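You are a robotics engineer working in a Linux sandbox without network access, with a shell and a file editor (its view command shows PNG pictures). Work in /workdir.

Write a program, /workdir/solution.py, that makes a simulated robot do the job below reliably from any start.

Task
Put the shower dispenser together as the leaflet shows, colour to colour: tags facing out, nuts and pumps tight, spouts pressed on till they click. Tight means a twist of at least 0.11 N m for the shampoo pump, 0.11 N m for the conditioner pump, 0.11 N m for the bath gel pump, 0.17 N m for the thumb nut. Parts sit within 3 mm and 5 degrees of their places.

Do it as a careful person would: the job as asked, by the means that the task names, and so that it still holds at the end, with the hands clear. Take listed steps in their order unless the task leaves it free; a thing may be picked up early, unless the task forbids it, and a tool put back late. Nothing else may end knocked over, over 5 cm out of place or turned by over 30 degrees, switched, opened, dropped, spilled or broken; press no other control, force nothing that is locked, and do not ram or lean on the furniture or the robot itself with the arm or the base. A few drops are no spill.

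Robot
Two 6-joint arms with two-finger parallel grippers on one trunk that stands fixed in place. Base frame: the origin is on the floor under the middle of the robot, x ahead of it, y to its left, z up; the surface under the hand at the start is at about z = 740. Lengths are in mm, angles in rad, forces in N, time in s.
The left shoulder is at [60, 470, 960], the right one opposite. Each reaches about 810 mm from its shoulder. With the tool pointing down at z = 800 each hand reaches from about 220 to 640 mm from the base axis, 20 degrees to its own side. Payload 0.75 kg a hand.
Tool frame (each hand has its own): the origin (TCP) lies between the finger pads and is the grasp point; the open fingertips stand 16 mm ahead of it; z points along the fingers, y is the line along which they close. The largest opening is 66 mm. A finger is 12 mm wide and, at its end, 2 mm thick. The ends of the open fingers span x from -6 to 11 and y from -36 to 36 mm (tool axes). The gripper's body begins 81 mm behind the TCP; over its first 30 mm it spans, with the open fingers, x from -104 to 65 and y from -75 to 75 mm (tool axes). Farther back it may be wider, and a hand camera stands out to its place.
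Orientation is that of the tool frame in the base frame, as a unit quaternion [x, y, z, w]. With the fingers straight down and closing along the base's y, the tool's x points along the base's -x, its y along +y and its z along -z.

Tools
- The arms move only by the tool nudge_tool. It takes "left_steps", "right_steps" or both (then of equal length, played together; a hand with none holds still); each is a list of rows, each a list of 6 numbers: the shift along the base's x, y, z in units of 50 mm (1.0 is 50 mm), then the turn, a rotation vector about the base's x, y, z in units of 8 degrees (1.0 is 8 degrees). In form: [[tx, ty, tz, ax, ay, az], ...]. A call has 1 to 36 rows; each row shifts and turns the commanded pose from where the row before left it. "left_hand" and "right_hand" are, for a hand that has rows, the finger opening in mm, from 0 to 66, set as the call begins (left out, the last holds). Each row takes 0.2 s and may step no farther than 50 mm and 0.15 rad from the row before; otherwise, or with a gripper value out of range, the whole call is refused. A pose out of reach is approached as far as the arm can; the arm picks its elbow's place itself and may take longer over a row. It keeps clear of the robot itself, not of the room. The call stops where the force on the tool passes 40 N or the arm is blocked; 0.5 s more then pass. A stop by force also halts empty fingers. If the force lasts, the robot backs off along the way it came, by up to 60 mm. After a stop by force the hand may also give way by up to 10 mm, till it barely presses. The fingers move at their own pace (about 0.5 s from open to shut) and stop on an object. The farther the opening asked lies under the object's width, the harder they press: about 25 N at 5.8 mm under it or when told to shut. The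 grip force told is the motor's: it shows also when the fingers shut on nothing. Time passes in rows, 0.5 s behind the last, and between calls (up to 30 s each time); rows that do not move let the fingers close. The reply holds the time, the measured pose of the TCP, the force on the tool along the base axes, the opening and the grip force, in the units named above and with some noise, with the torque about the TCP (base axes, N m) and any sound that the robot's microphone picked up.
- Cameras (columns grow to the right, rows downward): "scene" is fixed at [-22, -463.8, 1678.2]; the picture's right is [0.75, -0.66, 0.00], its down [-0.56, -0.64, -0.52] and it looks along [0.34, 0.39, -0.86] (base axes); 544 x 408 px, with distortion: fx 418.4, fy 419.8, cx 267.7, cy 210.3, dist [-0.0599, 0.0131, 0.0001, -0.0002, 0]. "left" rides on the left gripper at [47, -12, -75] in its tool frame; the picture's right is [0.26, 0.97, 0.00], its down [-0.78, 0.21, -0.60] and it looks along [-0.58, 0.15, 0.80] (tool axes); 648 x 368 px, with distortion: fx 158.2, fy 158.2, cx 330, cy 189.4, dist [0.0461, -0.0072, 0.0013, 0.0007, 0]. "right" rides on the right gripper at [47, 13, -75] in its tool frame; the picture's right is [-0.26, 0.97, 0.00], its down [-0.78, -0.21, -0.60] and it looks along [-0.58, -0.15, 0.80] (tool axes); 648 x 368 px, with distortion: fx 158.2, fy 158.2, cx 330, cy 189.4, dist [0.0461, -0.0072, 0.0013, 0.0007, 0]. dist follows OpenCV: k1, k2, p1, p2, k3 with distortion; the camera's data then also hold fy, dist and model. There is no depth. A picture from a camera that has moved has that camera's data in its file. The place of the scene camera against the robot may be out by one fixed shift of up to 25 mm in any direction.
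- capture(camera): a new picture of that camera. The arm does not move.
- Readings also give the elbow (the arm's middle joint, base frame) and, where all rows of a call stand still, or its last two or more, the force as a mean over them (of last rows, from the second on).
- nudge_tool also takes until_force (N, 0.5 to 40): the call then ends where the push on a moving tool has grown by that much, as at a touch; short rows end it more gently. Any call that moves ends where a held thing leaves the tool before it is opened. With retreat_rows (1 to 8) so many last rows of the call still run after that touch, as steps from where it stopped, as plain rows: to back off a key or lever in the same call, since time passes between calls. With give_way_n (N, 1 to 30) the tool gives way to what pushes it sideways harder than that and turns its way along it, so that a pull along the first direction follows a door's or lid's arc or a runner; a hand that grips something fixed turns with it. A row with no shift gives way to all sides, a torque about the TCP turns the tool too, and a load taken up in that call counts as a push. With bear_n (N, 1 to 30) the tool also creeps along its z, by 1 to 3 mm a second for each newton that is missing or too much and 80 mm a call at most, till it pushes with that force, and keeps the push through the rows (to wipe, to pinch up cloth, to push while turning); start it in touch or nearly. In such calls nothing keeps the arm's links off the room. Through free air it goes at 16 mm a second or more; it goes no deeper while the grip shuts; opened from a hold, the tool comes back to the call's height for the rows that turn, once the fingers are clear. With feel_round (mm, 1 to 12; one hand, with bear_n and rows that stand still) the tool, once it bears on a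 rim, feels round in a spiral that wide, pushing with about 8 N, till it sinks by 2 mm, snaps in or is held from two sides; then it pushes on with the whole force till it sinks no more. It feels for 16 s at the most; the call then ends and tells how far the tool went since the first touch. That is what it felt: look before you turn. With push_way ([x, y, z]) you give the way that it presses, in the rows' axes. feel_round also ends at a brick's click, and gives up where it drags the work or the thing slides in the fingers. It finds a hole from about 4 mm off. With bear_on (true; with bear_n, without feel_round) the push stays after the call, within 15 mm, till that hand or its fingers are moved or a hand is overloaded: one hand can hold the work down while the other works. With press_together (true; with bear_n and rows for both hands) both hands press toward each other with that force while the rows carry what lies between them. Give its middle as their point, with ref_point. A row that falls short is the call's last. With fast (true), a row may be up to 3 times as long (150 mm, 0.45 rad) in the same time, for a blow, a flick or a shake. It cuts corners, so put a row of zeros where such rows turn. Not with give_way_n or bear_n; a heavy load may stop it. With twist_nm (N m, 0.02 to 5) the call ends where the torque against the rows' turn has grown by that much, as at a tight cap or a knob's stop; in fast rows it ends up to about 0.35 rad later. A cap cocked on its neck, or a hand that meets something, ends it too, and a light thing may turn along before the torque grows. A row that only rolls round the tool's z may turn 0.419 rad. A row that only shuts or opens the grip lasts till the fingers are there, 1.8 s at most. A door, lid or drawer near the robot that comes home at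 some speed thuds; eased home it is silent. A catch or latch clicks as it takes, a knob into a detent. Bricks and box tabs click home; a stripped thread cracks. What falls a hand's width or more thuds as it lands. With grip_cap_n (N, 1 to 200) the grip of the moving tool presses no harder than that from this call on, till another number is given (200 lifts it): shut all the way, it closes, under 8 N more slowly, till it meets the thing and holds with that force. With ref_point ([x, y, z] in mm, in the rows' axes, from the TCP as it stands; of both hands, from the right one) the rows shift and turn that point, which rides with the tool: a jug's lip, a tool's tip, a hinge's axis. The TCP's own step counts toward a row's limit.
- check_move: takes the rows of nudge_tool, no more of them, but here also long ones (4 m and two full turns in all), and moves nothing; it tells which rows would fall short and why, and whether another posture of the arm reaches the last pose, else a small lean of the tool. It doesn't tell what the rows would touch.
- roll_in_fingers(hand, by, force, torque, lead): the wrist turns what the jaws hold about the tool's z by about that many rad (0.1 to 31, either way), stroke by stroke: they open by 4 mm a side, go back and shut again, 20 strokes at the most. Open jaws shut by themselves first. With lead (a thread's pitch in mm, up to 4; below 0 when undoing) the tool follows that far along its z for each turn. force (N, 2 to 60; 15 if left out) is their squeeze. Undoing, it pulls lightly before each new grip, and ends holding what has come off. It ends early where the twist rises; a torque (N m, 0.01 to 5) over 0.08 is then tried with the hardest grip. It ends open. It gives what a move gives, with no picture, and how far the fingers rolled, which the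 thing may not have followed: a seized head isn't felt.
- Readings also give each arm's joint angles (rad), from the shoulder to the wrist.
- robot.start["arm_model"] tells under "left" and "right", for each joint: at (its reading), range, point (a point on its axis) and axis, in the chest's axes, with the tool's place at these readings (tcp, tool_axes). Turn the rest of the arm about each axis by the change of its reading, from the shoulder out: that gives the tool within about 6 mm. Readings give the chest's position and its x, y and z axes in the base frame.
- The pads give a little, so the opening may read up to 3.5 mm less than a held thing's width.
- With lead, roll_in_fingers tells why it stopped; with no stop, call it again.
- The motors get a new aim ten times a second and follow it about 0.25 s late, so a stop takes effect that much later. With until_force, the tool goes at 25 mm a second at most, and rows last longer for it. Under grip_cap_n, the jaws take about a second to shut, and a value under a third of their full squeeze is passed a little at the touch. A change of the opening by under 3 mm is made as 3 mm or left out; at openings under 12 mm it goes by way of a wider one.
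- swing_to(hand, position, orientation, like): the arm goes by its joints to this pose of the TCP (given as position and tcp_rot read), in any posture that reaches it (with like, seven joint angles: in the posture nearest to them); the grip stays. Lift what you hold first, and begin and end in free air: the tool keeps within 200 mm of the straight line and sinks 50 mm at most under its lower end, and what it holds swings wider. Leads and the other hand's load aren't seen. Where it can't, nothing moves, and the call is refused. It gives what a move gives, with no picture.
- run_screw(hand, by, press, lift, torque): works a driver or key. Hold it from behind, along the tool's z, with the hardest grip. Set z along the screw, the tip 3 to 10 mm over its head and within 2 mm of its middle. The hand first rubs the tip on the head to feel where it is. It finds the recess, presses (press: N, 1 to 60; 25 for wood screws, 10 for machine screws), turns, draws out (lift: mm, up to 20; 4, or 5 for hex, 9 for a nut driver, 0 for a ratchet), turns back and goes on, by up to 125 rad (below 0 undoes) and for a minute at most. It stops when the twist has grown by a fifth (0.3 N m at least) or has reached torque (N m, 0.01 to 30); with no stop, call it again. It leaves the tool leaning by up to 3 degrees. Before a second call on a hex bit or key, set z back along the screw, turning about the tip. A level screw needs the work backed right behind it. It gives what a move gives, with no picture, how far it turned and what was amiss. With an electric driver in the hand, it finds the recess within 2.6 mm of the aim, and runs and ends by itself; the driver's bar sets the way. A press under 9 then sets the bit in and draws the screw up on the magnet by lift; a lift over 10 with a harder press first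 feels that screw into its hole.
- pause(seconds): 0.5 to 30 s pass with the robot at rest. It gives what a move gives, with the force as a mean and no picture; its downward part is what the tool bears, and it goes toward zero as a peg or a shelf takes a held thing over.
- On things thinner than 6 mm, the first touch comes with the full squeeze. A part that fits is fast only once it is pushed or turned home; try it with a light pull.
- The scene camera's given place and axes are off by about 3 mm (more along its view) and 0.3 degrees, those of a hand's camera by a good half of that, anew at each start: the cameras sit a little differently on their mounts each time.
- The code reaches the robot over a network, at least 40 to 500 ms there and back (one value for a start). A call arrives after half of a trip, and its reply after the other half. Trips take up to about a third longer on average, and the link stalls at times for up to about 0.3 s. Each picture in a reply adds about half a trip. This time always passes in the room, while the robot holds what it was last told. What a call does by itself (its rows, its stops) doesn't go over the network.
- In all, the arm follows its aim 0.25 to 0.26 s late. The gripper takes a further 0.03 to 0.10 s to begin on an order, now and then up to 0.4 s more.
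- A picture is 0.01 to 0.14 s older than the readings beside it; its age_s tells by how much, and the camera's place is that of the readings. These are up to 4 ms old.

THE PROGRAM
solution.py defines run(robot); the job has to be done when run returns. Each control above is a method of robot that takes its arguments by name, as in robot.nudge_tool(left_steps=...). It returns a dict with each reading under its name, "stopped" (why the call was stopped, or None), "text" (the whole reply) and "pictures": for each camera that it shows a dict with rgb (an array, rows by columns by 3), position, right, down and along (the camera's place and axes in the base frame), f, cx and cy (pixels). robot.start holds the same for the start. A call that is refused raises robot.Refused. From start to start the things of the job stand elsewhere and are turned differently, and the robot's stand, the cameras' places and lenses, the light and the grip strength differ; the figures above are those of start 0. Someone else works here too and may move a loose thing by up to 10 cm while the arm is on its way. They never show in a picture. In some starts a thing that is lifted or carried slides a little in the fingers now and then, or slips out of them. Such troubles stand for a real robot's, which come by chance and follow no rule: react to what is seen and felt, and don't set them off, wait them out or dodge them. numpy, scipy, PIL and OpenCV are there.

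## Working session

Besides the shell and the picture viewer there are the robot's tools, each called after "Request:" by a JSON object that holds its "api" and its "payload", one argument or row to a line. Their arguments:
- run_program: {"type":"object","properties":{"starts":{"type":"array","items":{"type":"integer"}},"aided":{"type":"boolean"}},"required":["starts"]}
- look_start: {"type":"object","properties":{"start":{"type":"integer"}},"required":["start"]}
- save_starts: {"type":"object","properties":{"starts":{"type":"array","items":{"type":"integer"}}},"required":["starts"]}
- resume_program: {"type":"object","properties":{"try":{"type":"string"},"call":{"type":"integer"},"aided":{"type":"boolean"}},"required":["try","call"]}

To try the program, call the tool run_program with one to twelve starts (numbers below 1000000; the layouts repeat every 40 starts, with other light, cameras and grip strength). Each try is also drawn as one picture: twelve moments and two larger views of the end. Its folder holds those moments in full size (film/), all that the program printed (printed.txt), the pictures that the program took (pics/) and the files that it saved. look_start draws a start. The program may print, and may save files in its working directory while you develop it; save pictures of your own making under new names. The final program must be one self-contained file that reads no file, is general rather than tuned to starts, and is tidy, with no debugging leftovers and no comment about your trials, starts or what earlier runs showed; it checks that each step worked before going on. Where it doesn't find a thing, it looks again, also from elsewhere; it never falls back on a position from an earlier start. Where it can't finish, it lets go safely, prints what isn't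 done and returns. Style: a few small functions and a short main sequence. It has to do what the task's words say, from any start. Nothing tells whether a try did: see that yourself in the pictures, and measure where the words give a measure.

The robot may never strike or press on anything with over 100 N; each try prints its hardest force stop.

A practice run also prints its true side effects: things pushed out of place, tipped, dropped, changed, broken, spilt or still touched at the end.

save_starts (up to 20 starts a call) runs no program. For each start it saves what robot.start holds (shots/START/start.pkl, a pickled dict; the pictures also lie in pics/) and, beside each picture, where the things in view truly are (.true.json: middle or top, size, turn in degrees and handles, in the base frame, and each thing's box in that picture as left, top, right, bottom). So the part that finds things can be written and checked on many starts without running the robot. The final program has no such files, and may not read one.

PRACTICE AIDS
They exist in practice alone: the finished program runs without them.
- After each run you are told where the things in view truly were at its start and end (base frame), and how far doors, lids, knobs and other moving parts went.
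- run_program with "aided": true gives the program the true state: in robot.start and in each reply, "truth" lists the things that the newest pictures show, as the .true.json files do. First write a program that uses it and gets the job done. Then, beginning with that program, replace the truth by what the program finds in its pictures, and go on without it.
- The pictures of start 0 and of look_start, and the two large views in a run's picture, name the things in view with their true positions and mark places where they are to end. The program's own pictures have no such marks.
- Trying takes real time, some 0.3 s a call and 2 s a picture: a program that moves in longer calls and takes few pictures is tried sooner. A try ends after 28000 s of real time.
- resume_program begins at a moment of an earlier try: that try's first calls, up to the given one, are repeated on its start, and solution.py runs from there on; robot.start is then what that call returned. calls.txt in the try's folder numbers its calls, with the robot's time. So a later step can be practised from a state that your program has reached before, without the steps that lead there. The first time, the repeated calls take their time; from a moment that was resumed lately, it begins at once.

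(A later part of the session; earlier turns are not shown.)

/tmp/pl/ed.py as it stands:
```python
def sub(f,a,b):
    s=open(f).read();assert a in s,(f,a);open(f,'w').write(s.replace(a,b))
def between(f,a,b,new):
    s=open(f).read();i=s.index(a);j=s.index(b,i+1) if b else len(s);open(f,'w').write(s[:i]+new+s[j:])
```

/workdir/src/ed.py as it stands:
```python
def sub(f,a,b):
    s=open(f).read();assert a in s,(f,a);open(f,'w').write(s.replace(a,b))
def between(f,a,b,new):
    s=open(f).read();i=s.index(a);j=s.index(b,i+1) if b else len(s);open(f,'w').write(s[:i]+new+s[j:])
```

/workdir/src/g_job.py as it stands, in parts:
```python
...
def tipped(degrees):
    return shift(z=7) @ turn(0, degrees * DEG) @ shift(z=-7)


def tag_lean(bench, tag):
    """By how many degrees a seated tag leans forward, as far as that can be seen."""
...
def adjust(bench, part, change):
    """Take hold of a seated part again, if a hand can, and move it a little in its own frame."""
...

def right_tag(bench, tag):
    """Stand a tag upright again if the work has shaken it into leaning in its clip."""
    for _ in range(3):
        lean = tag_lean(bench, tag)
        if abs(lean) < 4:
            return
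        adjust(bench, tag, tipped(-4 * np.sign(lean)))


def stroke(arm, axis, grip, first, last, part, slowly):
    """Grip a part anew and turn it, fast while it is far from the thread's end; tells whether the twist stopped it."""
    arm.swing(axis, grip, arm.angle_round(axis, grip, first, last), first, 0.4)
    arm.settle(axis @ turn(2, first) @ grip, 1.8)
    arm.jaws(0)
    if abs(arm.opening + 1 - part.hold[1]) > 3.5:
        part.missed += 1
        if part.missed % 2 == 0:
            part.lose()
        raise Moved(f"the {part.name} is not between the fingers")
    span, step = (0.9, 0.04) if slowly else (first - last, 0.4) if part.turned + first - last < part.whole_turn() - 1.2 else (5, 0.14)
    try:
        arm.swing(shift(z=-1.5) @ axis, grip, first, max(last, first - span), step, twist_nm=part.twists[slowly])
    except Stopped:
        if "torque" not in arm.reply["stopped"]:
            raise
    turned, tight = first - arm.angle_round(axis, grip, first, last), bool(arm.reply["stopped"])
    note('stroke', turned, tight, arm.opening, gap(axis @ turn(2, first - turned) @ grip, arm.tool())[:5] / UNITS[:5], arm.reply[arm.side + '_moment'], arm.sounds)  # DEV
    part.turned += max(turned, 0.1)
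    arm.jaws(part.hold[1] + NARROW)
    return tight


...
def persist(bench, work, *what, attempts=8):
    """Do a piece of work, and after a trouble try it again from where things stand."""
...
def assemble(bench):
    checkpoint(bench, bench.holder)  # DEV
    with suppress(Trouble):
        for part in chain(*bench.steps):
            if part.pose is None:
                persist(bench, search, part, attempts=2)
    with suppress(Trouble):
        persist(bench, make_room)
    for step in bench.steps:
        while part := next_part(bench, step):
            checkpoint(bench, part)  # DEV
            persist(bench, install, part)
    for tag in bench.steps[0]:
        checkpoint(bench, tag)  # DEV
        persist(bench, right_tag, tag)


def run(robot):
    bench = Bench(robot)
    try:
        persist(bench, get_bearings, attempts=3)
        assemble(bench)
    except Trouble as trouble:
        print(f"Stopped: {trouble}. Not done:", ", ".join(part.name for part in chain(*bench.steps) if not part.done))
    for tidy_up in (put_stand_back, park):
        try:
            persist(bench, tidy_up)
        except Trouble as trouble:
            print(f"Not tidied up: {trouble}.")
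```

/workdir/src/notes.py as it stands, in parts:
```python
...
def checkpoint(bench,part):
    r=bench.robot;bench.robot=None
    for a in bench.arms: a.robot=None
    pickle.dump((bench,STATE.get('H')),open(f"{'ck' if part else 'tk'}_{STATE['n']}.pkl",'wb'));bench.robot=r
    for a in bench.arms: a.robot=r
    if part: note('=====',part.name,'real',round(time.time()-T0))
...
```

```bash
cd /workdir/src; cat > e.py <<'E'
from ed import *
between('g_job.py','def right_tag(','def stroke(','''def right_tags(bench):
    """Stand a tag upright again if the work has shaken it into leaning in its clip, as compared with the others."""
    tags = [tag for tag in bench.steps[0] if tag.done]
    leans = [tag_lean(bench, tag) for tag in tags]
    for tag, lean in zip(tags, leans):
        for _ in range(2):
            if abs(lean - np.median(leans)) >= 4:
                adjust(bench, tag, tipped(4 * np.sign(np.median(leans) - lean)))
                lean = tag_lean(bench, tag)


''')
sub('g_job.py','''    for tag in bench.steps[0]:
        checkpoint(bench, tag)  # DEV
        persist(bench, right_tag, tag)
''','''    checkpoint(bench, bench.holder)  # DEV
''')
sub('g_job.py','for tidy_up in (put_stand_back, park):','for tidy_up in (right_tags, put_stand_back, park):')
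E
python3 e.py; python3 -c "import g_job"; echo '{}' > cfg.json; cd ../runs; for r in 044 046 050 054; do echo $r $(ls -d ${r}_* | sed 's/.*start//' | awk '{print $1%40}' | sort -n); done; cat ../src/d_arm.py
```

```text
044 20 21
046 22 27 29 30 31 32 33 34 35 36 37 38
050 0 1 2 3 4 22 29 30 31 34 38 39
054 11 12 13 14 15 16 17 18 19 20 34 38
from c_vision import *  # DEV

# ---------------------------------------------------------------- calibration and arm control


JITTER = np.array([1.2, 1.8, 2.5, 2.5, 3, 3.5]) / 1000
STIFFNESS = np.array([43, 265, 227, 78, 37, 10.4]) * 1000


class Trouble(Exception):
    """A step that did not work."""


class Stopped(Trouble):
    """A move that the robot ended early."""


class Moved(Trouble):
    """The holder has been moved."""


class OutOfReach(Trouble):
    """A step for which there is no room."""


class Calibration:
    """Kalman filter over what the joint readings hide, with the holder as its landmark.

    For each arm: six joint offsets, six droops under weight, the camera's shift and turn on its
    mount and the shoulder's on the trunk. Then the holder's x, y and yaw.
    """

    PART = {"left": slice(0, 24), "right": slice(24, 48)}

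    def __init__(self):
        arm = np.r_[np.array([1.2, 1.2, 1.2, 2.5, 1.5, 2.5]) * DEG, np.array([0, 0.05, 0.1, 0.3, 0.3, 0]) * DEG,
                    1.7, 1.7, 2.4, [0.2 * DEG] * 3, 3, 3, 2, [0.3 * DEG] * 3]
        self.x = np.zeros(51)
        self.cov = np.diag(np.r_[arm, arm, 0, 0, 0] ** 2)

    def state(self, side, x=None):
        return (self.x if x is None else x)[self.PART[side]].reshape(4, 6)

    def holder(self, x=None):
        return on_table(*(self.x if x is None else x)[48:])

    def loosen_holder(self, by, pose=None):
        """Allow for the holder standing that many mm off."""
        self.cov[48:, 48:] += np.diag([by, by, by / 150]) ** 2
        if pose is not None:
            self.x[48:] = *pose[:2, 3], yaw_of(pose)

    def bend(self, side, q, x=None):
        offsets, droops = self.state(side, x)[:2]
        return offsets + droops * weight_torque(q)

    def trunk(self, side, x=None):
        return shift(*SHOULDER[side]) @ pose_of(self.state(side, x)[3]) @ shift(*-SHOULDER[side])

    def tool(self, side, q, x=None):
        return self.trunk(side, x) @ forward(side, q + self.bend(side, q, x))

    def mount(self, arm, x=None):
        return arm.mount @ pose_of(self.state(arm.side, x)[2])

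    def camera(self, picture, x=None):
        return self.tool(picture.arm.side, picture.q, x) @ self.mount(picture.arm, x)

    def loosen_joints(self, side):
        """Allow for what the model misses from one posture to the next."""
        offsets = np.arange(6) + self.PART[side].start
        self.cov[offsets, offsets] += (0.05 * DEG) ** 2

    def learn(self, expected, fit):
        """Take in a fit in the camera's frame; expected(x) is the pose that a state foretells for it.

        A miss that is too large to be the arm's is put down to the holder having been moved.
        """
        def miss(x):
            return six_of(inv(fit.pose) @ expected(x))
        noise = inv(fit.information + np.eye(6) * 1e-6) * 3 + np.diag(np.r_[[0.3] * 3, [0.1 * DEG] * 3] ** 2)
        x = self.x
        for _ in range(3):
            now = miss(x)
            slopes = np.array([(miss(x + e * 1e-5) - now) / 1e-5 for e in np.eye(len(x))]).T
            if x is self.x: surprise = now @ inv(slopes @ self.cov @ slopes.T + noise) @ now  # DEV
            if x is self.x and now @ inv(slopes @ self.cov @ slopes.T + noise) @ now > 35:
                self.loosen_holder(norm(now * [1, 1, 0, 0, 0, 150]))
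            gain = self.cov @ slopes.T @ inv(slopes @ self.cov @ slopes.T + noise)
            x = self.x - gain @ (now + slopes @ (self.x - x))
        note('learn', fit.share, fit.count, 'before', miss(self.x) / UNITS, 'holder', x[48:] / [1, 1, DEG], 'chi', round(surprise))  # DEV
        self.x, self.cov = x, self.cov - gain @ slopes @ self.cov


class Arm:
    """Moves one arm through joint angles, allowing for the slack that friction leaves in each joint."""

    def __init__(self, robot, side, calibration):
        self.robot, self.side, self.calibration = robot, side, calibration
        self.sounds, self.held, self.in_hand, self.parked = "", None, None, False
        self.take(robot.start)
        self.slack, self.slack_cov = np.ones((6, 2)), np.array([np.diag([0, 0.2]) ** 2] * 6)
        self.start_anew()
        self.mount = inv(forward(side, self.q)) @ Picture(robot.start["pictures"][side]).given
        self.pictures = 0

    def start_anew(self):
        """The robot has made the measured pose its commanded one."""
        self.aim, self.heading, self.slack[:, 0] = self.q + self.sag(self.q), np.zeros(6), 0
        self.slack_cov[:, 0, 0] += 0.003 ** 2
        self.bare_slack = self.slack.copy()

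    def take(self, reply):
        side = self.side
        q = np.delete(reply[side + "_joint angles"], 2) * ([1] * 6 if side == "right" else [-1, 1, 1, -1, 1, -1])
        read = shift(*reply[side + "_position"])
        read[:3, :3] = Rotation.from_quat(reply[side + "_tcp_rot"]).as_matrix()
        fine = inverse(side, moved(read, gap(read, forward(side, q)) * [0, 0, 0, 0.5, 0.5, 0.5]))
        self.q = q if fine is None or abs(fine - q).max() > 0.05 else fine
        self.opening, self.grip = reply[side + "_gripper_width"], reply[side + "_grasp_force"]
        self.reply, self.sounds = reply, self.sounds + str(reply.get("heard") or "")

    def tool(self, q=None):
        return self.calibration.tool(self.side, self.q if q is None else q)

    def joints(self, tool, margin=0.03):
        """The joint readings at which the tool truly has this pose; None where it cannot."""
        q = inverse(self.side, inv(self.calibration.trunk(self.side)) @ tool)
        if q is not None:
            q = q - self.calibration.bend(self.side, q - self.calibration.state(self.side)[0])
            if np.all((q > JOINT_LOW + margin) & (q < JOINT_HIGH - margin)):
                return q
        return None

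    def path(self, tools):
        """Joint readings for some poses; the arm waits out those that it cannot reach."""
        path = [self.q]
        for tool in tools:
            q = self.joints(tool, -0.03)
            path.append(path[-1] if q is None else q)
        return path[1:]

    def play(self, q):
        return ([2.2, 10.5, 7.5, 2, 3.5, 3] + [0, 1.25, 0, 3, 3, 0] * abs(weight_torque(q))) / 1000

    def sag(self, q):
        return [0, -3.3, -1.2, -5, -5, 0] * weight_torque(q) / 1000

    def aim_for(self, q):
        return q + self.sag(q) + self.slack[:, 0] + self.slack[:, 1] * self.heading * self.play(q)

    def send(self, aims, opening=None, **options):
        rows = []
        for a, b in zip([self.aim, *aims], aims):
            step = gap(forward(self.side, a), forward(self.side, b))
            only_rolls = abs(b - a)[:5].max() < 1e-6
            n = int(max(norm(step[:3]) / 49, norm(step[3:]) / (0.41 if only_rolls else 0.147))) + 1
            rows += [(step / n / [50, 50, 50, 8 * DEG, 8 * DEG, 8 * DEG]).tolist()] * n
        if opening is not None:
            options[self.side + "_hand"] = float(opening)
        for i in range(0, len(rows), 36):
            self.take(self.robot.nudge_tool(**{self.side + "_steps": rows[i:i + 36]}, **options))
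            if self.reply["stopped"]:
                note('STOPPED', self.reply["stopped"])  # DEV
                self.start_anew()
                raise Stopped(f"the {self.side} arm was stopped: {self.reply['stopped']}")
        self.aim = np.array(aims[-1])
        if any(key.startswith(self.side + " hand out of reach") for key in self.reply):
            raise Trouble(f"the {self.side} arm fell short")

    def follow(self, path, push=None, **options):
        """Go through joint readings, one a row: in touch with a push (N), or in free air, which tells more about the slack."""
        start, aims = self.q, []
        for a, b, force in zip([start, *path], path, np.broadcast_to(0 if push is None else push, (len(path), 3))):
            self.heading = np.where(abs(b - a) > 2e-4, np.sign(b - a), self.heading)
            aims.append(self.aim_for(b) + force @ jacobian(self.side, b)[:3] / STIFFNESS)
        self.send(aims + aims[-1:], **options)
        if push is None:
            travel = min(abs(self.q - start).max(), 0.5)
            for j, (lag, play) in enumerate(zip(self.aim - self.q - self.sag(self.q), self.play(self.q))):
                cov = self.slack_cov[j] + np.diag([play * 0.15, 0.03]) ** 2 * (travel + 0.05)
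                h = np.array([1, self.heading[j] * play])
                gain = cov @ h / (h @ cov @ h + JITTER[j] ** 2)
                self.slack[j] += gain * (lag - h @ self.slack[j])
                self.slack_cov[j] = cov - np.outer(gain, h @ cov)

    def sweep(self, a, b, step=42.0, straight=False):
        """Joint readings from a to b, evenly spaced in the joints or along the tool's straight way."""
        if straight:
            path = [self.joints(tool, -0.03) for tool in line(self.tool(a), self.tool(b), step)]
            return None if any(q is None for q in path) or abs(np.diff([a, *path], axis=0)).max() > 0.3 else path
        tools = [forward(self.side, a + (b - a) * t) for t in np.linspace(0, 1, 7)]
        fastest = max(max(norm(g[:3]), norm(g[3:]) * 330) for g in map(gap, tools, tools[1:])) * 6
        return list(np.linspace(a, b, int(fastest / step) + 2)[1:])

    def go(self, goal, step=25.0, push=None):
        """Go straight to a pose; with a push (N), bear down with that much at the end."""
        path = self.path(line(self.tool(), goal, step))
        self.follow(path, None if push is None else np.linspace(0, -push * UP, len(path) + 1)[1:])

    def settle(self, goal, within=0.8, tries=4):
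        """Correct till the tool is that near to a pose."""
        for k in range(tries):
            miss = gap(self.tool(), goal)
            if norm(miss * [1, 1, 0.4, 30, 30, 30]) < within:
                break
            self.go(goal)
        note('settle', k, gap(self.tool(), goal) / [1, 1, 1, DEG, DEG, DEG])  # DEV

    def swing(self, axis, grip, first, last, step, **options):
        """Carry a grip round the z of `axis` from one angle to another."""
        path, aims = self.path([axis @ turn(2, a) @ grip for a in np.linspace(first, last, int(abs(last - first) / step) + 2)]), []
        for a, b in zip(path, path[1:]):
            self.heading = np.clip((b - a) / step / 0.02, -1, 1)
            aims.append(self.aim_for(b))
        self.send(aims, **options)

    def angle_round(self, axis, grip, first, last):
        """At which angle of a swing the tool stands."""
        angles = np.linspace(first, last, 25)
        paths = [(self.joints(axis @ turn(2, a) @ grip, -0.1), a) for a in angles]
        near = min((norm(q - self.q), a) for q, a in paths if q is not None)[1]
        return near + yaw_of(inv(axis @ turn(2, near)) @ self.tool() @ inv(grip))

    def outward(self):
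        """The level directions away from the shoulder and round it."""
        out = unit((self.tool()[:3, 3] - SHOULDER[self.side]) * [1, 1, 0])
        return out, np.cross(UP, out)

    def rake(self, tool, size, rock):
        """Bear down and zigzag across a pose, away from the shoulder: that way the joints leave the hand free to drop."""
        (out, aside), phases = self.outward(), np.r_[0, 0, np.linspace(0, 7 * np.pi, 29)]
        path = self.path([moved(tool, [*size * ((a / 10 - 1) * out + np.sin(a) * aside), 0, 0, rock * np.sin(a * 4 / 7)]) for a in phases])
        self.follow(path, 0.3 * (out + np.outer(np.cos(phases), aside)) - 3 * UP)

    def hold(self, thing, in_hand=None):
        """Note what the fingers hold now; its weight changes the slack."""
        self.held, self.in_hand, self.held_width, self.tries = thing, in_hand, self.opening, 0
        if thing is None:
            self.slack = self.bare_slack
        else:
            self.bare_slack = self.slack.copy()
            self.slack_cov[1:5, 0, 0] += 0.004 ** 2 * isinstance(thing, (Refill, Plate))

    def relax(self, opening=None):
        """Stop pushing any way."""
        self.heading = np.zeros(6)
        self.send([self.aim_for(self.q)] * 2, opening)

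    def jaws(self, opening):
        """Open or shut the fingers, and wait till they are there."""
        if opening:
            self.relax(opening)
        else:
            self.send([self.aim] * 2, 0)
        for _ in range(3):
            if self.grip < 12 if opening == 0 else abs(self.opening - opening) > 3:
                self.send([self.aim])

    def look(self):
        picture = Picture(self.robot.capture(camera=self.side)["pictures"][self.side])
        self.pictures += 1
        mount = inv(forward(self.side, self.q)) @ picture.given
        self.mount = moved(self.mount, gap(self.mount, mount) / self.pictures)
        self.q = inverse(self.side, picture.given @ inv(self.mount))
        picture.arm, picture.q = self, self.q
        picture.screens = [(fingers(round(self.opening)), inv(self.calibration.mount(self)))]
        return picture
```

Request:
{"api": "run_program", "payload": {
  "starts": [205,206,207,208,209,210,221,223,224,225,226,228],
  "aided": true
}}

```text
start 205: the program ran to its end; ended at 1443 s after 762 calls; force stops 0; side effects: none; picture: runs/056_start205/film.png
truly, at the start (base frame, mm): dispenser holder middle [388.0, 60.0, 809.0], turned -92.0 degrees; shampoo refill middle [519.0, 182.0, 809.0], turned 72.0 degrees; shampoo tag middle [410.0, 413.0, 762.0], turned -109.0 degrees; conditioner refill middle [492.0, 257.0, 809.0], turned -93.0 degrees; conditioner tag middle [358.0, 266.0, 762.0], turned -109.0 degrees; bath gel refill middle [487.0, 532.0, 809.0], turned 58.0 degrees; bath gel tag middle [384.0, 340.0, 762.0], turned -109.0 degrees; lock plate middle [273.0, 312.0, 755.0], turned -88.0 degrees; shampoo pump middle [454.0, -317.0, 755.0], turned 138.0 degrees; shampoo spout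 middle [291.0, -325.0, 750.0], turned 66.0 degrees; conditioner pump middle [225.0, -259.0, 751.0], turned 19.0 degrees; conditioner spout middle [272.0, -1.0, 750.0], turned 179.0 degrees; bath gel pump middle [637.0, -278.0, 751.0], turned -169.0 degrees; bath gel spout middle [515.0, -123.0, 750.0], turned -74.0 degrees; thumb nut middle [596.0, -186.0, 746.0], turned 124.0 degrees; thumb nut middle [338.0, -176.0, 746.0], turned -142.0 degrees
truly, at the end (base frame, mm): dispenser holder middle [388.0, 59.0, 809.0], turned -92.0 degrees; shampoo refill middle [396.0, 133.0, 817.0], turned -2.0 degrees; shampoo tag middle [345.0, 136.0, 765.0], turned -92.0 degrees; conditioner refill middle [393.0, 58.0, 817.0], turned -93.0 degrees; conditioner tag middle [342.0, 60.0, 765.0], turned -92.0 degrees; bath gel refill middle [390.0, -17.0, 817.0], turned 177.0 degrees; bath gel tag middle [339.0, -14.0, 765.0], turned -92.0 degrees; lock plate middle [394.0, 59.0, 864.0], turned -92.0 degrees; conditioner pump middle [393.0, 58.0, 835.0], turned 99.0 degrees; conditioner spout middle [380.0, 58.0, 908.0], turned -92.0 degrees; bath gel pump middle [390.0, -17.0, 835.0], turned 107.0 degrees; bath gel spout middle [377.0, -16.0, 908.0], turned -93.0 degrees; thumb nut middle [388.0, -70.0, 873.0], turned -177.0 degrees; plate rest middle [273.0, 312.0, 746.0], turned -88.0 degrees; tag stand middle [387.0, 339.0, 747.0], turned -110.0 degrees; pump stand middle [482.0, -253.0, 800.0], turned -88.0 degrees

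start 206: the program ran to its end; ended at 3220 s after 1628 calls; force stops 0; side effects: none; picture: runs/056_start206/film.png
truly, at the start (base frame, mm): dispenser holder middle [489.0, -42.0, 809.0], turned -82.0 degrees; shampoo refill middle [544.0, 252.0, 809.0], turned 44.0 degrees; shampoo tag middle [439.0, 319.0, 762.0], turned -97.0 degrees; conditioner refill middle [582.0, 372.0, 809.0], turned 53.0 degrees; conditioner tag middle [418.0, 164.0, 762.0], turned -97.0 degrees; bath gel refill middle [462.0, 468.0, 809.0], turned -77.0 degrees; bath gel tag middle [429.0, 241.0, 762.0], turned -97.0 degrees; lock plate middle [347.0, 250.0, 755.0], turned -88.0 degrees; shampoo pump middle [614.0, -318.0, 751.0], turned -37.0 degrees; shampoo spout middle [383.0, -452.0, 750.0], turned 57.0 degrees; conditioner pump middle [280.0, -107.0, 749.0], turned 83.0 degrees; conditioner spout middle [297.0, -305.0, 750.0], turned 13.0 degrees; bath gel pump middle [355.0, -314.0, 751.0], turned 44.0 degrees; thumb nut middle [363.0, -248.0, 746.0], turned -57.0 degrees; thumb nut middle [699.0, -221.0, 746.0], turned -105.0 degrees; pump stand middle [538.0, -305.0, 800.0], turned -87.0 degrees
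truly, at the end (base frame, mm): dispenser holder middle [392.0, -54.0, 809.0], turned -119.0 degrees; shampoo refill middle [433.0, 8.0, 817.0], turned 61.0 degrees; shampoo tag middle [389.0, 34.0, 765.0], turned -119.0 degrees; conditioner refill middle [397.0, -57.0, 817.0], turned -29.0 degrees; conditioner tag middle [352.0, -33.0, 765.0], turned -119.0 degrees; bath gel refill middle [361.0, -122.0, 817.0], turned 151.0 degrees; bath gel tag middle [316.0, -98.0, 765.0], turned -119.0 degrees; lock plate middle [397.0, -58.0, 864.0], turned 61.0 degrees; shampoo pump middle [364.0, -526.0, 751.0], turned 69.0 degrees; shampoo spout middle [383.0, -452.0, 750.0], turned 57.0 degrees; conditioner pump middle [574.0, -524.0, 751.0], turned 89.0 degrees; conditioner spout middle [297.0, -305.0, 750.0], turned 13.0 degrees; bath gel pump middle [332.0, -384.0, 751.0], turned -45.0 degrees; bath gel spout middle [557.0, -456.0, 750.0], turned 80.0 degrees; thumb nut middle [459.0, 55.0, 873.0], turned -143.0 degrees; thumb nut middle [648.0, -184.0, 752.0], turned 167.0 degrees
Stopped: the thumb nut is not to be seen. Not done: thumb nut, shampoo pump, conditioner pump, bath gel pump, shampoo spout, conditioner spout, bath gel spout

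start 207: the program ran to its end; ended at 3482 s after 1329 calls; force stops 0; side effects: none; picture: runs/056_start207/film.png
truly, at the start (base frame, mm): dispenser holder middle [393.0, -50.0, 809.0], turned -90.0 degrees; shampoo refill middle [492.0, 239.0, 809.0], turned 2.0 degrees; shampoo tag middle [346.0, 303.0, 762.0], turned -92.0 degrees; conditioner refill middle [583.0, 114.0, 809.0], turned -8.0 degrees; conditioner tag middle [341.0, 147.0, 762.0], turned -92.0 degrees; bath gel refill middle [482.0, 421.0, 809.0], turned -121.0 degrees; bath gel tag middle [343.0, 225.0, 762.0], turned -92.0 degrees; lock plate middle [265.0, 220.0, 755.0], turned -89.0 degrees; shampoo pump middle [486.0, 7.0, 751.0], turned 15.0 degrees; shampoo spout middle [273.0, -321.0, 750.0], turned -21.0 degrees; conditioner pump middle [587.0, -414.0, 751.0], turned 126.0 degrees; conditioner spout middle [246.0, -247.0, 750.0], turned -161.0 degrees; bath gel pump middle [584.0, -165.0, 751.0], turned 3.0 degrees; bath gel spout middle [282.0, -479.0, 750.0], turned -67.0 degrees; thumb nut middle [223.0, -25.0, 746.0], turned -168.0 degrees; thumb nut middle [303.0, -189.0, 746.0], turned 85.0 degrees
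truly, at the end (base frame, mm): dispenser holder middle [390.0, -48.0, 809.0], turned -89.0 degrees; shampoo refill middle [394.0, 27.0, 817.0], turned 91.0 degrees; shampoo tag middle [343.0, 26.0, 765.0], turned -89.0 degrees; conditioner refill middle [395.0, -48.0, 817.0], turned -87.0 degrees; conditioner tag middle [344.0, -49.0, 765.0], turned -90.0 degrees; bath gel refill middle [397.0, -123.0, 817.0], turned -90.0 degrees; bath gel tag middle [345.0, -124.0, 765.0], turned -89.0 degrees; lock plate middle [396.0, -48.0, 864.0], turned 91.0 degrees; shampoo pump middle [394.0, 27.0, 835.0], turned 105.0 degrees; shampoo spout middle [381.0, 26.0, 908.0], turned -88.0 degrees; conditioner pump middle [395.0, -48.0, 835.0], turned -120.0 degrees; conditioner spout middle [382.0, -48.0, 908.0], turned -92.0 degrees; bath gel pump middle [397.0, -123.0, 835.0], turned 166.0 degrees; bath gel spout middle [384.0, -123.0, 908.0], turned -88.0 degrees; thumb nut middle [393.0, 80.0, 873.0], turned -54.0 degrees; thumb nut middle [398.0, -176.0, 873.0], turned 113.0 degrees

start 208: the program ran to its end; ended at 1602 s after 714 calls; force stops 0; side effects: none; picture: runs/056_start208/film.png
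truly, at the start (base frame, mm): dispenser holder middle [384.0, 23.0, 809.0], turned -84.0 degrees; shampoo refill middle [457.0, 230.0, 809.0], turned -109.0 degrees; shampoo tag middle [361.0, 415.0, 762.0], turned -82.0 degrees; conditioner refill middle [525.0, 108.0, 809.0], turned -120.0 degrees; conditioner tag middle [382.0, 260.0, 762.0], turned -82.0 degrees; bath gel refill middle [485.0, 483.0, 809.0], turned -113.0 degrees; bath gel tag middle [372.0, 338.0, 762.0], turned -82.0 degrees; lock plate middle [251.0, 359.0, 755.0], turned -98.0 degrees; shampoo pump middle [220.0, -81.0, 751.0], turned 154.0 degrees; conditioner pump middle [509.0, 0.0, 751.0], turned 71.0 degrees; conditioner spout middle [237.0, -392.0, 750.0], turned 36.0 degrees; bath gel pump middle [600.0, -105.0, 751.0], turned -114.0 degrees; bath gel spout middle [339.0, -236.0, 750.0], turned -9.0 degrees; thumb nut middle [265.0, 97.0, 746.0], turned -45.0 degrees; thumb nut middle [242.0, -1.0, 746.0], turned -115.0 degrees; pump stand middle [488.0, -250.0, 800.0], turned -90.0 degrees
truly, at the end (base frame, mm): dispenser holder middle [380.0, 24.0, 809.0], turned -83.0 degrees; shampoo refill middle [377.0, 100.0, 817.0], turned -173.0 degrees; shampoo tag middle [326.0, 93.0, 765.0], turned -83.0 degrees; conditioner refill middle [385.0, 25.0, 817.0], turned -174.0 degrees; conditioner tag middle [335.0, 18.0, 765.0], turned -84.0 degrees; bath gel refill middle [394.0, -50.0, 817.0], turned 6.0 degrees; bath gel tag middle [344.0, -56.0, 765.0], turned -83.0 degrees; lock plate middle [385.0, 24.0, 864.0], turned -83.0 degrees; shampoo pump middle [377.0, 100.0, 835.0], turned 105.0 degrees; shampoo spout middle [364.0, 98.0, 908.0], turned -82.0 degrees; conditioner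 pump middle [385.0, 25.0, 835.0], turned 66.0 degrees; conditioner spout middle [372.0, 23.0, 908.0], turned -82.0 degrees; bath gel pump middle [394.0, -50.0, 835.0], turned 102.0 degrees; bath gel spout middle [381.0, -51.0, 908.0], turned -82.0 degrees; thumb nut middle [400.0, -102.0, 873.0], turned 19.0 degrees; thumb nut middle [371.0, 152.0, 873.0], turned -137.0 degrees

start 209: the program ran to its end; ended at 1477 s after 779 calls; force stops 0; side effects: none; picture: runs/056_start209/film.png
truly, at the start (base frame, mm): dispenser holder middle [513.0, 4.0, 809.0], turned 57.0 degrees; shampoo refill middle [529.0, 236.0, 809.0], turned -87.0 degrees; shampoo tag middle [398.0, 391.0, 762.0], turned -86.0 degrees; conditioner refill middle [549.0, 327.0, 809.0], turned 16.0 degrees; conditioner tag middle [408.0, 236.0, 762.0], turned -86.0 degrees; bath gel refill middle [579.0, 475.0, 809.0], turned -157.0 degrees; bath gel tag middle [403.0, 313.0, 762.0], turned -86.0 degrees; lock plate middle [322.0, 257.0, 755.0], turned -89.0 degrees; shampoo pump middle [639.0, -305.0, 751.0], turned -145.0 degrees; shampoo spout middle [494.0, -461.0, 750.0], turned 50.0 degrees; conditioner pump middle [354.0, -406.0, 751.0], turned -37.0 degrees; conditioner spout middle [671.0, -447.0, 750.0], turned 38.0 degrees; bath gel pump middle [362.0, -333.0, 751.0], turned -84.0 degrees; bath gel spout middle [292.0, -138.0, 750.0], turned -33.0 degrees; thumb nut middle [477.0, -334.0, 746.0], turned 28.0 degrees; thumb nut middle [346.0, -18.0, 746.0], turned 153.0 degrees
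truly, at the end (base frame, mm): dispenser holder middle [447.0, 31.0, 809.0], turned 86.0 degrees; shampoo refill middle [437.0, -44.0, 817.0], turned -95.0 degrees; shampoo tag middle [488.0, -46.0, 765.0], turned 87.0 degrees; conditioner refill middle [442.0, 31.0, 817.0], turned 84.0 degrees; conditioner tag middle [493.0, 28.0, 765.0], turned 86.0 degrees; bath gel refill middle [447.0, 106.0, 817.0], turned 86.0 degrees; bath gel tag middle [497.0, 102.0, 765.0], turned 86.0 degrees; lock plate middle [442.0, 30.0, 864.0], turned 86.0 degrees; shampoo pump middle [437.0, -44.0, 835.0], turned 9.0 degrees; shampoo spout middle [450.0, -45.0, 908.0], turned 85.0 degrees; conditioner pump middle [442.0, 31.0, 835.0], turned 104.0 degrees; conditioner spout middle [455.0, 31.0, 908.0], turned 89.0 degrees; bath gel pump middle [447.0, 106.0, 835.0], turned 104.0 degrees; bath gel spout middle [459.0, 106.0, 908.0], turned 88.0 degrees; thumb nut middle [450.0, 159.0, 873.0], turned 24.0 degrees; thumb nut middle [434.0, -96.0, 873.0], turned 123.0 degrees

start 210: the program ran to its end; ended at 1364 s after 729 calls; force stops 0; side effects: none; picture: runs/056_start210/film.png
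truly, at the start (base frame, mm): dispenser holder middle [383.0, 18.0, 809.0], turned -87.0 degrees; shampoo refill middle [473.0, 230.0, 809.0], turned 138.0 degrees; shampoo tag middle [389.0, 451.0, 762.0], turned -100.0 degrees; conditioner refill middle [466.0, 348.0, 809.0], turned 146.0 degrees; conditioner tag middle [361.0, 298.0, 762.0], turned -100.0 degrees; bath gel refill middle [646.0, 404.0, 809.0], turned -157.0 degrees; bath gel tag middle [375.0, 375.0, 762.0], turned -100.0 degrees; lock plate middle [268.0, 324.0, 755.0], turned -94.0 degrees; shampoo pump middle [510.0, 20.0, 751.0], turned -162.0 degrees; shampoo spout middle [490.0, -137.0, 750.0], turned 20.0 degrees; conditioner pump middle [593.0, 32.0, 751.0], turned -48.0 degrees; conditioner spout middle [244.0, -80.0, 750.0], turned 21.0 degrees; bath gel pump middle [429.0, -398.0, 751.0], turned 31.0 degrees; bath gel spout middle [568.0, -36.0, 750.0], turned -58.0 degrees; thumb nut middle [494.0, -34.0, 746.0], turned 157.0 degrees; thumb nut middle [356.0, -200.0, 746.0], turned 161.0 degrees
truly, at the end (base frame, mm): dispenser holder middle [387.0, 18.0, 809.0], turned -89.0 degrees; shampoo refill middle [391.0, 93.0, 817.0], turned 89.0 degrees; shampoo tag middle [340.0, 93.0, 765.0], turned -89.0 degrees; conditioner refill middle [391.0, 19.0, 817.0], turned -90.0 degrees; conditioner tag middle [341.0, 17.0, 765.0], turned -89.0 degrees; bath gel refill middle [393.0, -57.0, 817.0], turned -180.0 degrees; bath gel tag middle [343.0, -58.0, 765.0], turned -89.0 degrees; lock plate middle [393.0, 19.0, 864.0], turned 91.0 degrees; shampoo pump middle [391.0, 93.0, 835.0], turned 59.0 degrees; shampoo spout middle [378.0, 93.0, 908.0], turned -87.0 degrees; conditioner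 pump middle [391.0, 19.0, 835.0], turned 78.0 degrees; conditioner spout middle [378.0, 18.0, 908.0], turned -86.0 degrees; bath gel pump middle [393.0, -57.0, 835.0], turned 95.0 degrees; bath gel spout middle [380.0, -57.0, 908.0], turned -88.0 degrees; thumb nut middle [394.0, -110.0, 873.0], turned -143.0 degrees; thumb nut middle [390.0, 146.0, 873.0], turned 138.0 degrees

start 221: the program ran to its end; ended at 1273 s after 696 calls; force stops 0; side effects: none; picture: runs/056_start221/film.png
truly, at the start (base frame, mm): dispenser holder middle [417.0, -26.0, 809.0], turned -89.0 degrees; shampoo refill middle [592.0, 219.0, 809.0], turned 177.0 degrees; shampoo tag middle [365.0, 380.0, 762.0], turned -88.0 degrees; conditioner refill middle [447.0, 204.0, 809.0], turned 71.0 degrees; conditioner tag middle [370.0, 224.0, 762.0], turned -88.0 degrees; bath gel refill middle [566.0, 59.0, 809.0], turned 153.0 degrees; bath gel tag middle [368.0, 302.0, 762.0], turned -88.0 degrees; lock plate middle [282.0, 269.0, 755.0], turned -92.0 degrees; shampoo pump middle [258.0, -166.0, 751.0], turned 170.0 degrees; shampoo spout middle [297.0, 56.0, 750.0], turned 162.0 degrees; conditioner pump middle [472.0, -341.0, 753.0], turned 70.0 degrees; conditioner spout middle [351.0, -232.0, 750.0], turned -58.0 degrees; bath gel pump middle [537.0, -80.0, 751.0], turned 159.0 degrees; bath gel spout middle [262.0, -326.0, 750.0], turned 131.0 degrees; thumb nut middle [456.0, -497.0, 746.0], turned -67.0 degrees; thumb nut middle [527.0, -314.0, 746.0], turned 172.0 degrees
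truly, at the end (base frame, mm): dispenser holder middle [382.0, 6.0, 809.0], turned -101.0 degrees; shampoo refill middle [400.0, 79.0, 817.0], turned -102.0 degrees; shampoo tag middle [350.0, 88.0, 765.0], turned -101.0 degrees; conditioner refill middle [387.0, 5.0, 817.0], turned -102.0 degrees; conditioner tag middle [337.0, 15.0, 765.0], turned -101.0 degrees; bath gel refill middle [373.0, -68.0, 817.0], turned 78.0 degrees; bath gel tag middle [323.0, -60.0, 765.0], turned -101.0 degrees; lock plate middle [386.0, 5.0, 864.0], turned 79.0 degrees; shampoo pump middle [400.0, 79.0, 835.0], turned 86.0 degrees; shampoo spout middle [388.0, 81.0, 908.0], turned -101.0 degrees; conditioner pump middle [387.0, 5.0, 835.0], turned 85.0 degrees; conditioner spout middle [374.0, 7.0, 908.0], turned -99.0 degrees; bath gel pump middle [373.0, -68.0, 835.0], turned 86.0 degrees; bath gel spout middle [360.0, -66.0, 908.0], turned -100.0 degrees; thumb nut middle [410.0, 131.0, 873.0], turned 177.0 degrees; thumb nut middle [363.0, -121.0, 873.0], turned -160.0 degrees

start 223: the program ran to its end; ended at 3604 s after 1871 calls; force stops 0; side effects: none; picture: runs/056_start223/film.png
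truly, at the start (base frame, mm): dispenser holder middle [252.0, -36.0, 809.0], turned -91.0 degrees; shampoo refill middle [422.0, 258.0, 809.0], turned -173.0 degrees; shampoo tag middle [352.0, 408.0, 762.0], turned -95.0 degrees; conditioner refill middle [473.0, 35.0, 809.0], turned -159.0 degrees; conditioner tag middle [337.0, 253.0, 762.0], turned -95.0 degrees; bath gel refill middle [610.0, 430.0, 809.0], turned -153.0 degrees; bath gel tag middle [344.0, 331.0, 762.0], turned -95.0 degrees; lock plate middle [231.0, 334.0, 755.0], turned -110.0 degrees; shampoo pump middle [451.0, 111.0, 751.0], turned -62.0 degrees; shampoo spout middle [510.0, -51.0, 750.0], turned 149.0 degrees; conditioner pump middle [544.0, 32.0, 751.0], turned -2.0 degrees; conditioner spout middle [244.0, -283.0, 750.0], turned 37.0 degrees; bath gel pump middle [471.0, -331.0, 755.0], turned 118.0 degrees; bath gel spout middle [394.0, -174.0, 750.0], turned -96.0 degrees; thumb nut middle [236.0, -346.0, 746.0], turned -171.0 degrees; thumb nut middle [372.0, 6.0, 746.0], turned 37.0 degrees
truly, at the end (base frame, mm): dispenser holder middle [252.0, -37.0, 809.0], turned -91.0 degrees; shampoo refill middle [258.0, 38.0, 817.0], turned 89.0 degrees; shampoo tag middle [207.0, 38.0, 765.0], turned -90.0 degrees; conditioner refill middle [257.0, -37.0, 817.0], turned 179.0 degrees; conditioner tag middle [206.0, -37.0, 765.0], turned -91.0 degrees; bath gel refill middle [256.0, -112.0, 817.0], turned 179.0 degrees; bath gel tag middle [205.0, -111.0, 765.0], turned -91.0 degrees; lock plate middle [257.0, -37.0, 864.0], turned -91.0 degrees; shampoo pump middle [506.0, 425.0, 751.0], turned 91.0 degrees; shampoo spout middle [510.0, -51.0, 750.0], turned 149.0 degrees;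 conditioner pump middle [437.0, -487.0, 751.0], turned 90.0 degrees; conditioner spout middle [244.0, -283.0, 750.0], turned 37.0 degrees; bath gel pump middle [367.0, -315.0, 751.0], turned 137.0 degrees; bath gel spout middle [394.0, -174.0, 750.0], turned -96.0 degrees; thumb nut middle [275.0, 148.0, 752.0], turned -87.0 degrees; thumb nut middle [255.0, -165.0, 873.0], turned -41.0 degrees
Stopped: the thumb nut is not to be seen. Not done: thumb nut, shampoo pump, conditioner pump, bath gel pump, shampoo spout, conditioner spout, bath gel spout

start 224: the program ran to its end; ended at 1943 s after 982 calls; force stops 4, the hardest at 58 N; side effects: dp rack tipped; dp rack was pushed out of place; picture: runs/056_start224/film.png
truly, at the start (base frame, mm): dispenser holder middle [399.0, -62.0, 809.0], turned -90.0 degrees; shampoo refill middle [497.0, 285.0, 809.0], turned -49.0 degrees; shampoo tag middle [396.0, 298.0, 762.0], turned -81.0 degrees; conditioner refill middle [569.0, 204.0, 809.0], turned 99.0 degrees; conditioner tag middle [420.0, 144.0, 762.0], turned -81.0 degrees; bath gel refill middle [573.0, 423.0, 809.0], turned -9.0 degrees; bath gel tag middle [408.0, 221.0, 762.0], turned -81.0 degrees; lock plate middle [279.0, 197.0, 755.0], turned -87.0 degrees; shampoo pump middle [314.0, -236.0, 751.0], turned -110.0 degrees; shampoo spout middle [580.0, -63.0, 750.0], turned 83.0 degrees; conditioner pump middle [474.0, -256.0, 751.0], turned 81.0 degrees; conditioner spout middle [563.0, -532.0, 750.0], turned 25.0 degrees; bath gel pump middle [410.0, -303.0, 754.0], turned 71.0 degrees; bath gel spout middle [573.0, -354.0, 750.0], turned 2.0 degrees; thumb nut middle [334.0, -342.0, 746.0], turned -92.0 degrees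; thumb nut middle [305.0, -54.0, 746.0], turned 128.0 degrees
truly, at the end (base frame, mm): dispenser holder middle [437.0, -55.0, 809.0], turned -104.0 degrees; shampoo refill middle [460.0, 17.0, 817.0], turned 166.0 degrees; shampoo tag middle [410.0, 30.0, 765.0], turned -104.0 degrees; conditioner refill middle [441.0, -56.0, 817.0], turned 76.0 degrees; conditioner tag middle [392.0, -43.0, 765.0], turned -105.0 degrees; bath gel refill middle [423.0, -129.0, 817.0], turned -15.0 degrees; bath gel tag middle [373.0, -116.0, 765.0], turned -104.0 degrees; lock plate middle [442.0, -55.0, 864.0], turned 76.0 degrees; shampoo pump middle [460.0, 17.0, 835.0], turned -42.0 degrees; shampoo spout middle [447.0, 20.0, 908.0], turned -104.0 degrees; conditioner pump middle [441.0, -56.0, 835.0], turned -137.0 degrees; conditioner spout middle [429.0, -52.0, 908.0], turned -107.0 degrees; bath gel pump middle [423.0, -129.0, 835.0], turned -133.0 degrees; bath gel spout middle [410.0, -126.0, 908.0], turned -103.0 degrees; thumb nut middle [410.0, -180.0, 873.0], turned -84.0 degrees; thumb nut middle [473.0, 68.0, 873.0], turned 127.0 degrees

start 225: the program ran to its end; ended at 1563 s after 856 calls; force stops 0; side effects: none; picture: runs/056_start225/film.png
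truly, at the start (base frame, mm): dispenser holder middle [526.0, 16.0, 809.0], turned -90.0 degrees; shampoo refill middle [691.0, 137.0, 809.0], turned -81.0 degrees; shampoo tag middle [463.0, 367.0, 762.0], turned -91.0 degrees; conditioner refill middle [558.0, 211.0, 809.0], turned -10.0 degrees; conditioner tag middle [461.0, 211.0, 762.0], turned -91.0 degrees; bath gel refill middle [687.0, 431.0, 809.0], turned -123.0 degrees; bath gel tag middle [462.0, 289.0, 762.0], turned -91.0 degrees; lock plate middle [384.0, 329.0, 755.0], turned -86.0 degrees; shampoo pump middle [666.0, -204.0, 751.0], turned -23.0 degrees; shampoo spout middle [352.0, -130.0, 750.0], turned -72.0 degrees; conditioner pump middle [490.0, -183.0, 751.0], turned 41.0 degrees; conditioner spout middle [473.0, -264.0, 750.0], turned 39.0 degrees; bath gel pump middle [363.0, -223.0, 751.0], turned -24.0 degrees; bath gel spout middle [639.0, -71.0, 750.0], turned -13.0 degrees; thumb nut middle [486.0, -329.0, 746.0], turned -80.0 degrees; thumb nut middle [386.0, 111.0, 746.0], turned -5.0 degrees
truly, at the end (base frame, mm): dispenser holder middle [401.0, 15.0, 809.0], turned -99.0 degrees; shampoo refill middle [418.0, 88.0, 817.0], turned 173.0 degrees; shampoo tag middle [368.0, 97.0, 765.0], turned -99.0 degrees; conditioner refill middle [406.0, 14.0, 817.0], turned -97.0 degrees; conditioner tag middle [357.0, 22.0, 765.0], turned -99.0 degrees; bath gel refill middle [395.0, -60.0, 817.0], turned 170.0 degrees; bath gel tag middle [345.0, -52.0, 765.0], turned -98.0 degrees; lock plate middle [407.0, 15.0, 864.0], turned 81.0 degrees; shampoo pump middle [418.0, 88.0, 835.0], turned 121.0 degrees; shampoo spout middle [405.0, 90.0, 908.0], turned -97.0 degrees; conditioner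 pump middle [406.0, 14.0, 835.0], turned 99.0 degrees; conditioner spout middle [393.0, 16.0, 908.0], turned -99.0 degrees; bath gel pump middle [395.0, -60.0, 835.0], turned 80.0 degrees; bath gel spout middle [382.0, -58.0, 908.0], turned -101.0 degrees; thumb nut middle [387.0, -112.0, 873.0], turned -4.0 degrees; thumb nut middle [426.0, 141.0, 873.0], turned -17.0 degrees

start 226: the program ran to its end; ended at 1938 s after 970 calls; force stops 0; side effects: none; picture: runs/056_start226/film.png
truly, at the start (base frame, mm): dispenser holder middle [514.0, 80.0, 809.0], turned -4.0 degrees; shampoo refill middle [549.0, 412.0, 809.0], turned 1.0 degrees; shampoo tag middle [453.0, 358.0, 762.0], turned -90.0 degrees; conditioner refill middle [534.0, 254.0, 809.0], turned 35.0 degrees; conditioner tag middle [453.0, 202.0, 762.0], turned -90.0 degrees; bath gel refill middle [655.0, 228.0, 809.0], turned -89.0 degrees; bath gel tag middle [453.0, 280.0, 762.0], turned -90.0 degrees; lock plate middle [307.0, 229.0, 755.0], turned -91.0 degrees; shampoo pump middle [459.0, -339.0, 755.0], turned 122.0 degrees; shampoo spout middle [552.0, -473.0, 750.0], turned -131.0 degrees; conditioner pump middle [296.0, -332.0, 751.0], turned 44.0 degrees; conditioner spout middle [416.0, -166.0, 750.0], turned -46.0 degrees; bath gel pump middle [300.0, -151.0, 751.0], turned 39.0 degrees; bath gel spout middle [504.0, -146.0, 750.0], turned 164.0 degrees; thumb nut middle [522.0, -50.0, 746.0], turned -147.0 degrees; thumb nut middle [457.0, -21.0, 746.0], turned -59.0 degrees
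truly, at the end (base frame, mm): dispenser holder middle [429.0, 96.0, 809.0], turned -3.0 degrees; shampoo refill middle [355.0, 104.0, 817.0], turned -3.0 degrees; shampoo tag middle [352.0, 53.0, 765.0], turned -3.0 degrees; conditioner refill middle [430.0, 100.0, 817.0], turned 87.0 degrees; conditioner tag middle [428.0, 49.0, 765.0], turned -3.0 degrees; bath gel refill middle [505.0, 97.0, 817.0], turned -92.0 degrees; bath gel tag middle [501.0, 45.0, 765.0], turned -3.0 degrees; lock plate middle [429.0, 101.0, 864.0], turned -3.0 degrees; shampoo pump middle [355.0, 104.0, 835.0], turned 2.0 degrees; shampoo spout middle [354.0, 91.0, 908.0], turned -4.0 degrees; conditioner pump middle [430.0, 100.0, 835.0], turned 167.0 degrees; conditioner spout middle [429.0, 87.0, 908.0], turned -3.0 degrees; bath gel pump middle [505.0, 97.0, 835.0], turned 171.0 degrees; bath gel spout middle [505.0, 84.0, 908.0], turned -2.0 degrees; thumb nut middle [302.0, 107.0, 873.0], turned 160.0 degrees; thumb nut middle [557.0, 94.0, 873.0], turned -162.0 degrees

start 228: the program ran to its end; ended at 1256 s after 703 calls; force stops 0; side effects: none; picture: runs/056_start228/film.png
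truly, at the start (base frame, mm): dispenser holder middle [379.0, -19.0, 809.0], turned -86.0 degrees; shampoo refill middle [577.0, 126.0, 809.0], turned 25.0 degrees; shampoo tag middle [408.0, 341.0, 762.0], turned -105.0 degrees; conditioner refill middle [495.0, 347.0, 809.0], turned 131.0 degrees; conditioner tag middle [367.0, 191.0, 762.0], turned -105.0 degrees; bath gel refill middle [488.0, 187.0, 809.0], turned -147.0 degrees; bath gel tag middle [387.0, 266.0, 762.0], turned -105.0 degrees; lock plate middle [251.0, 152.0, 755.0], turned -82.0 degrees; shampoo pump middle [582.0, -121.0, 751.0], turned -33.0 degrees; shampoo spout middle [316.0, -268.0, 750.0], turned -33.0 degrees; conditioner pump middle [439.0, -469.0, 751.0], turned -107.0 degrees; conditioner spout middle [261.0, -134.0, 750.0], turned -38.0 degrees; bath gel pump middle [547.0, -34.0, 751.0], turned -72.0 degrees; bath gel spout middle [581.0, -252.0, 750.0], turned 159.0 degrees; thumb nut middle [376.0, -315.0, 746.0], turned 33.0 degrees; thumb nut middle [665.0, -253.0, 746.0], turned 116.0 degrees
truly, at the end (base frame, mm): dispenser holder middle [376.0, -18.0, 809.0], turned -85.0 degrees; shampoo refill middle [374.0, 57.0, 817.0], turned 8.0 degrees; shampoo tag middle [323.0, 51.0, 765.0], turned -85.0 degrees; conditioner refill middle [381.0, -18.0, 817.0], turned -86.0 degrees; conditioner tag middle [330.0, -23.0, 765.0], turned -85.0 degrees; bath gel refill middle [388.0, -93.0, 817.0], turned -86.0 degrees; bath gel tag middle [336.0, -98.0, 765.0], turned -85.0 degrees; lock plate middle [380.0, -19.0, 864.0], turned 95.0 degrees; shampoo pump middle [374.0, 57.0, 835.0], turned 101.0 degrees; shampoo spout middle [361.0, 56.0, 908.0], turned -86.0 degrees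; conditioner pump middle [381.0, -18.0, 835.0], turned 91.0 degrees; conditioner spout middle [368.0, -19.0, 908.0], turned -86.0 degrees; bath gel pump middle [388.0, -93.0, 835.0], turned 114.0 degrees; bath gel spout middle [375.0, -94.0, 908.0], turned -86.0 degrees; thumb nut middle [393.0, -145.0, 873.0], turned -63.0 degrees; thumb nut middle [369.0, 110.0, 873.0], turned 121.0 degrees
```

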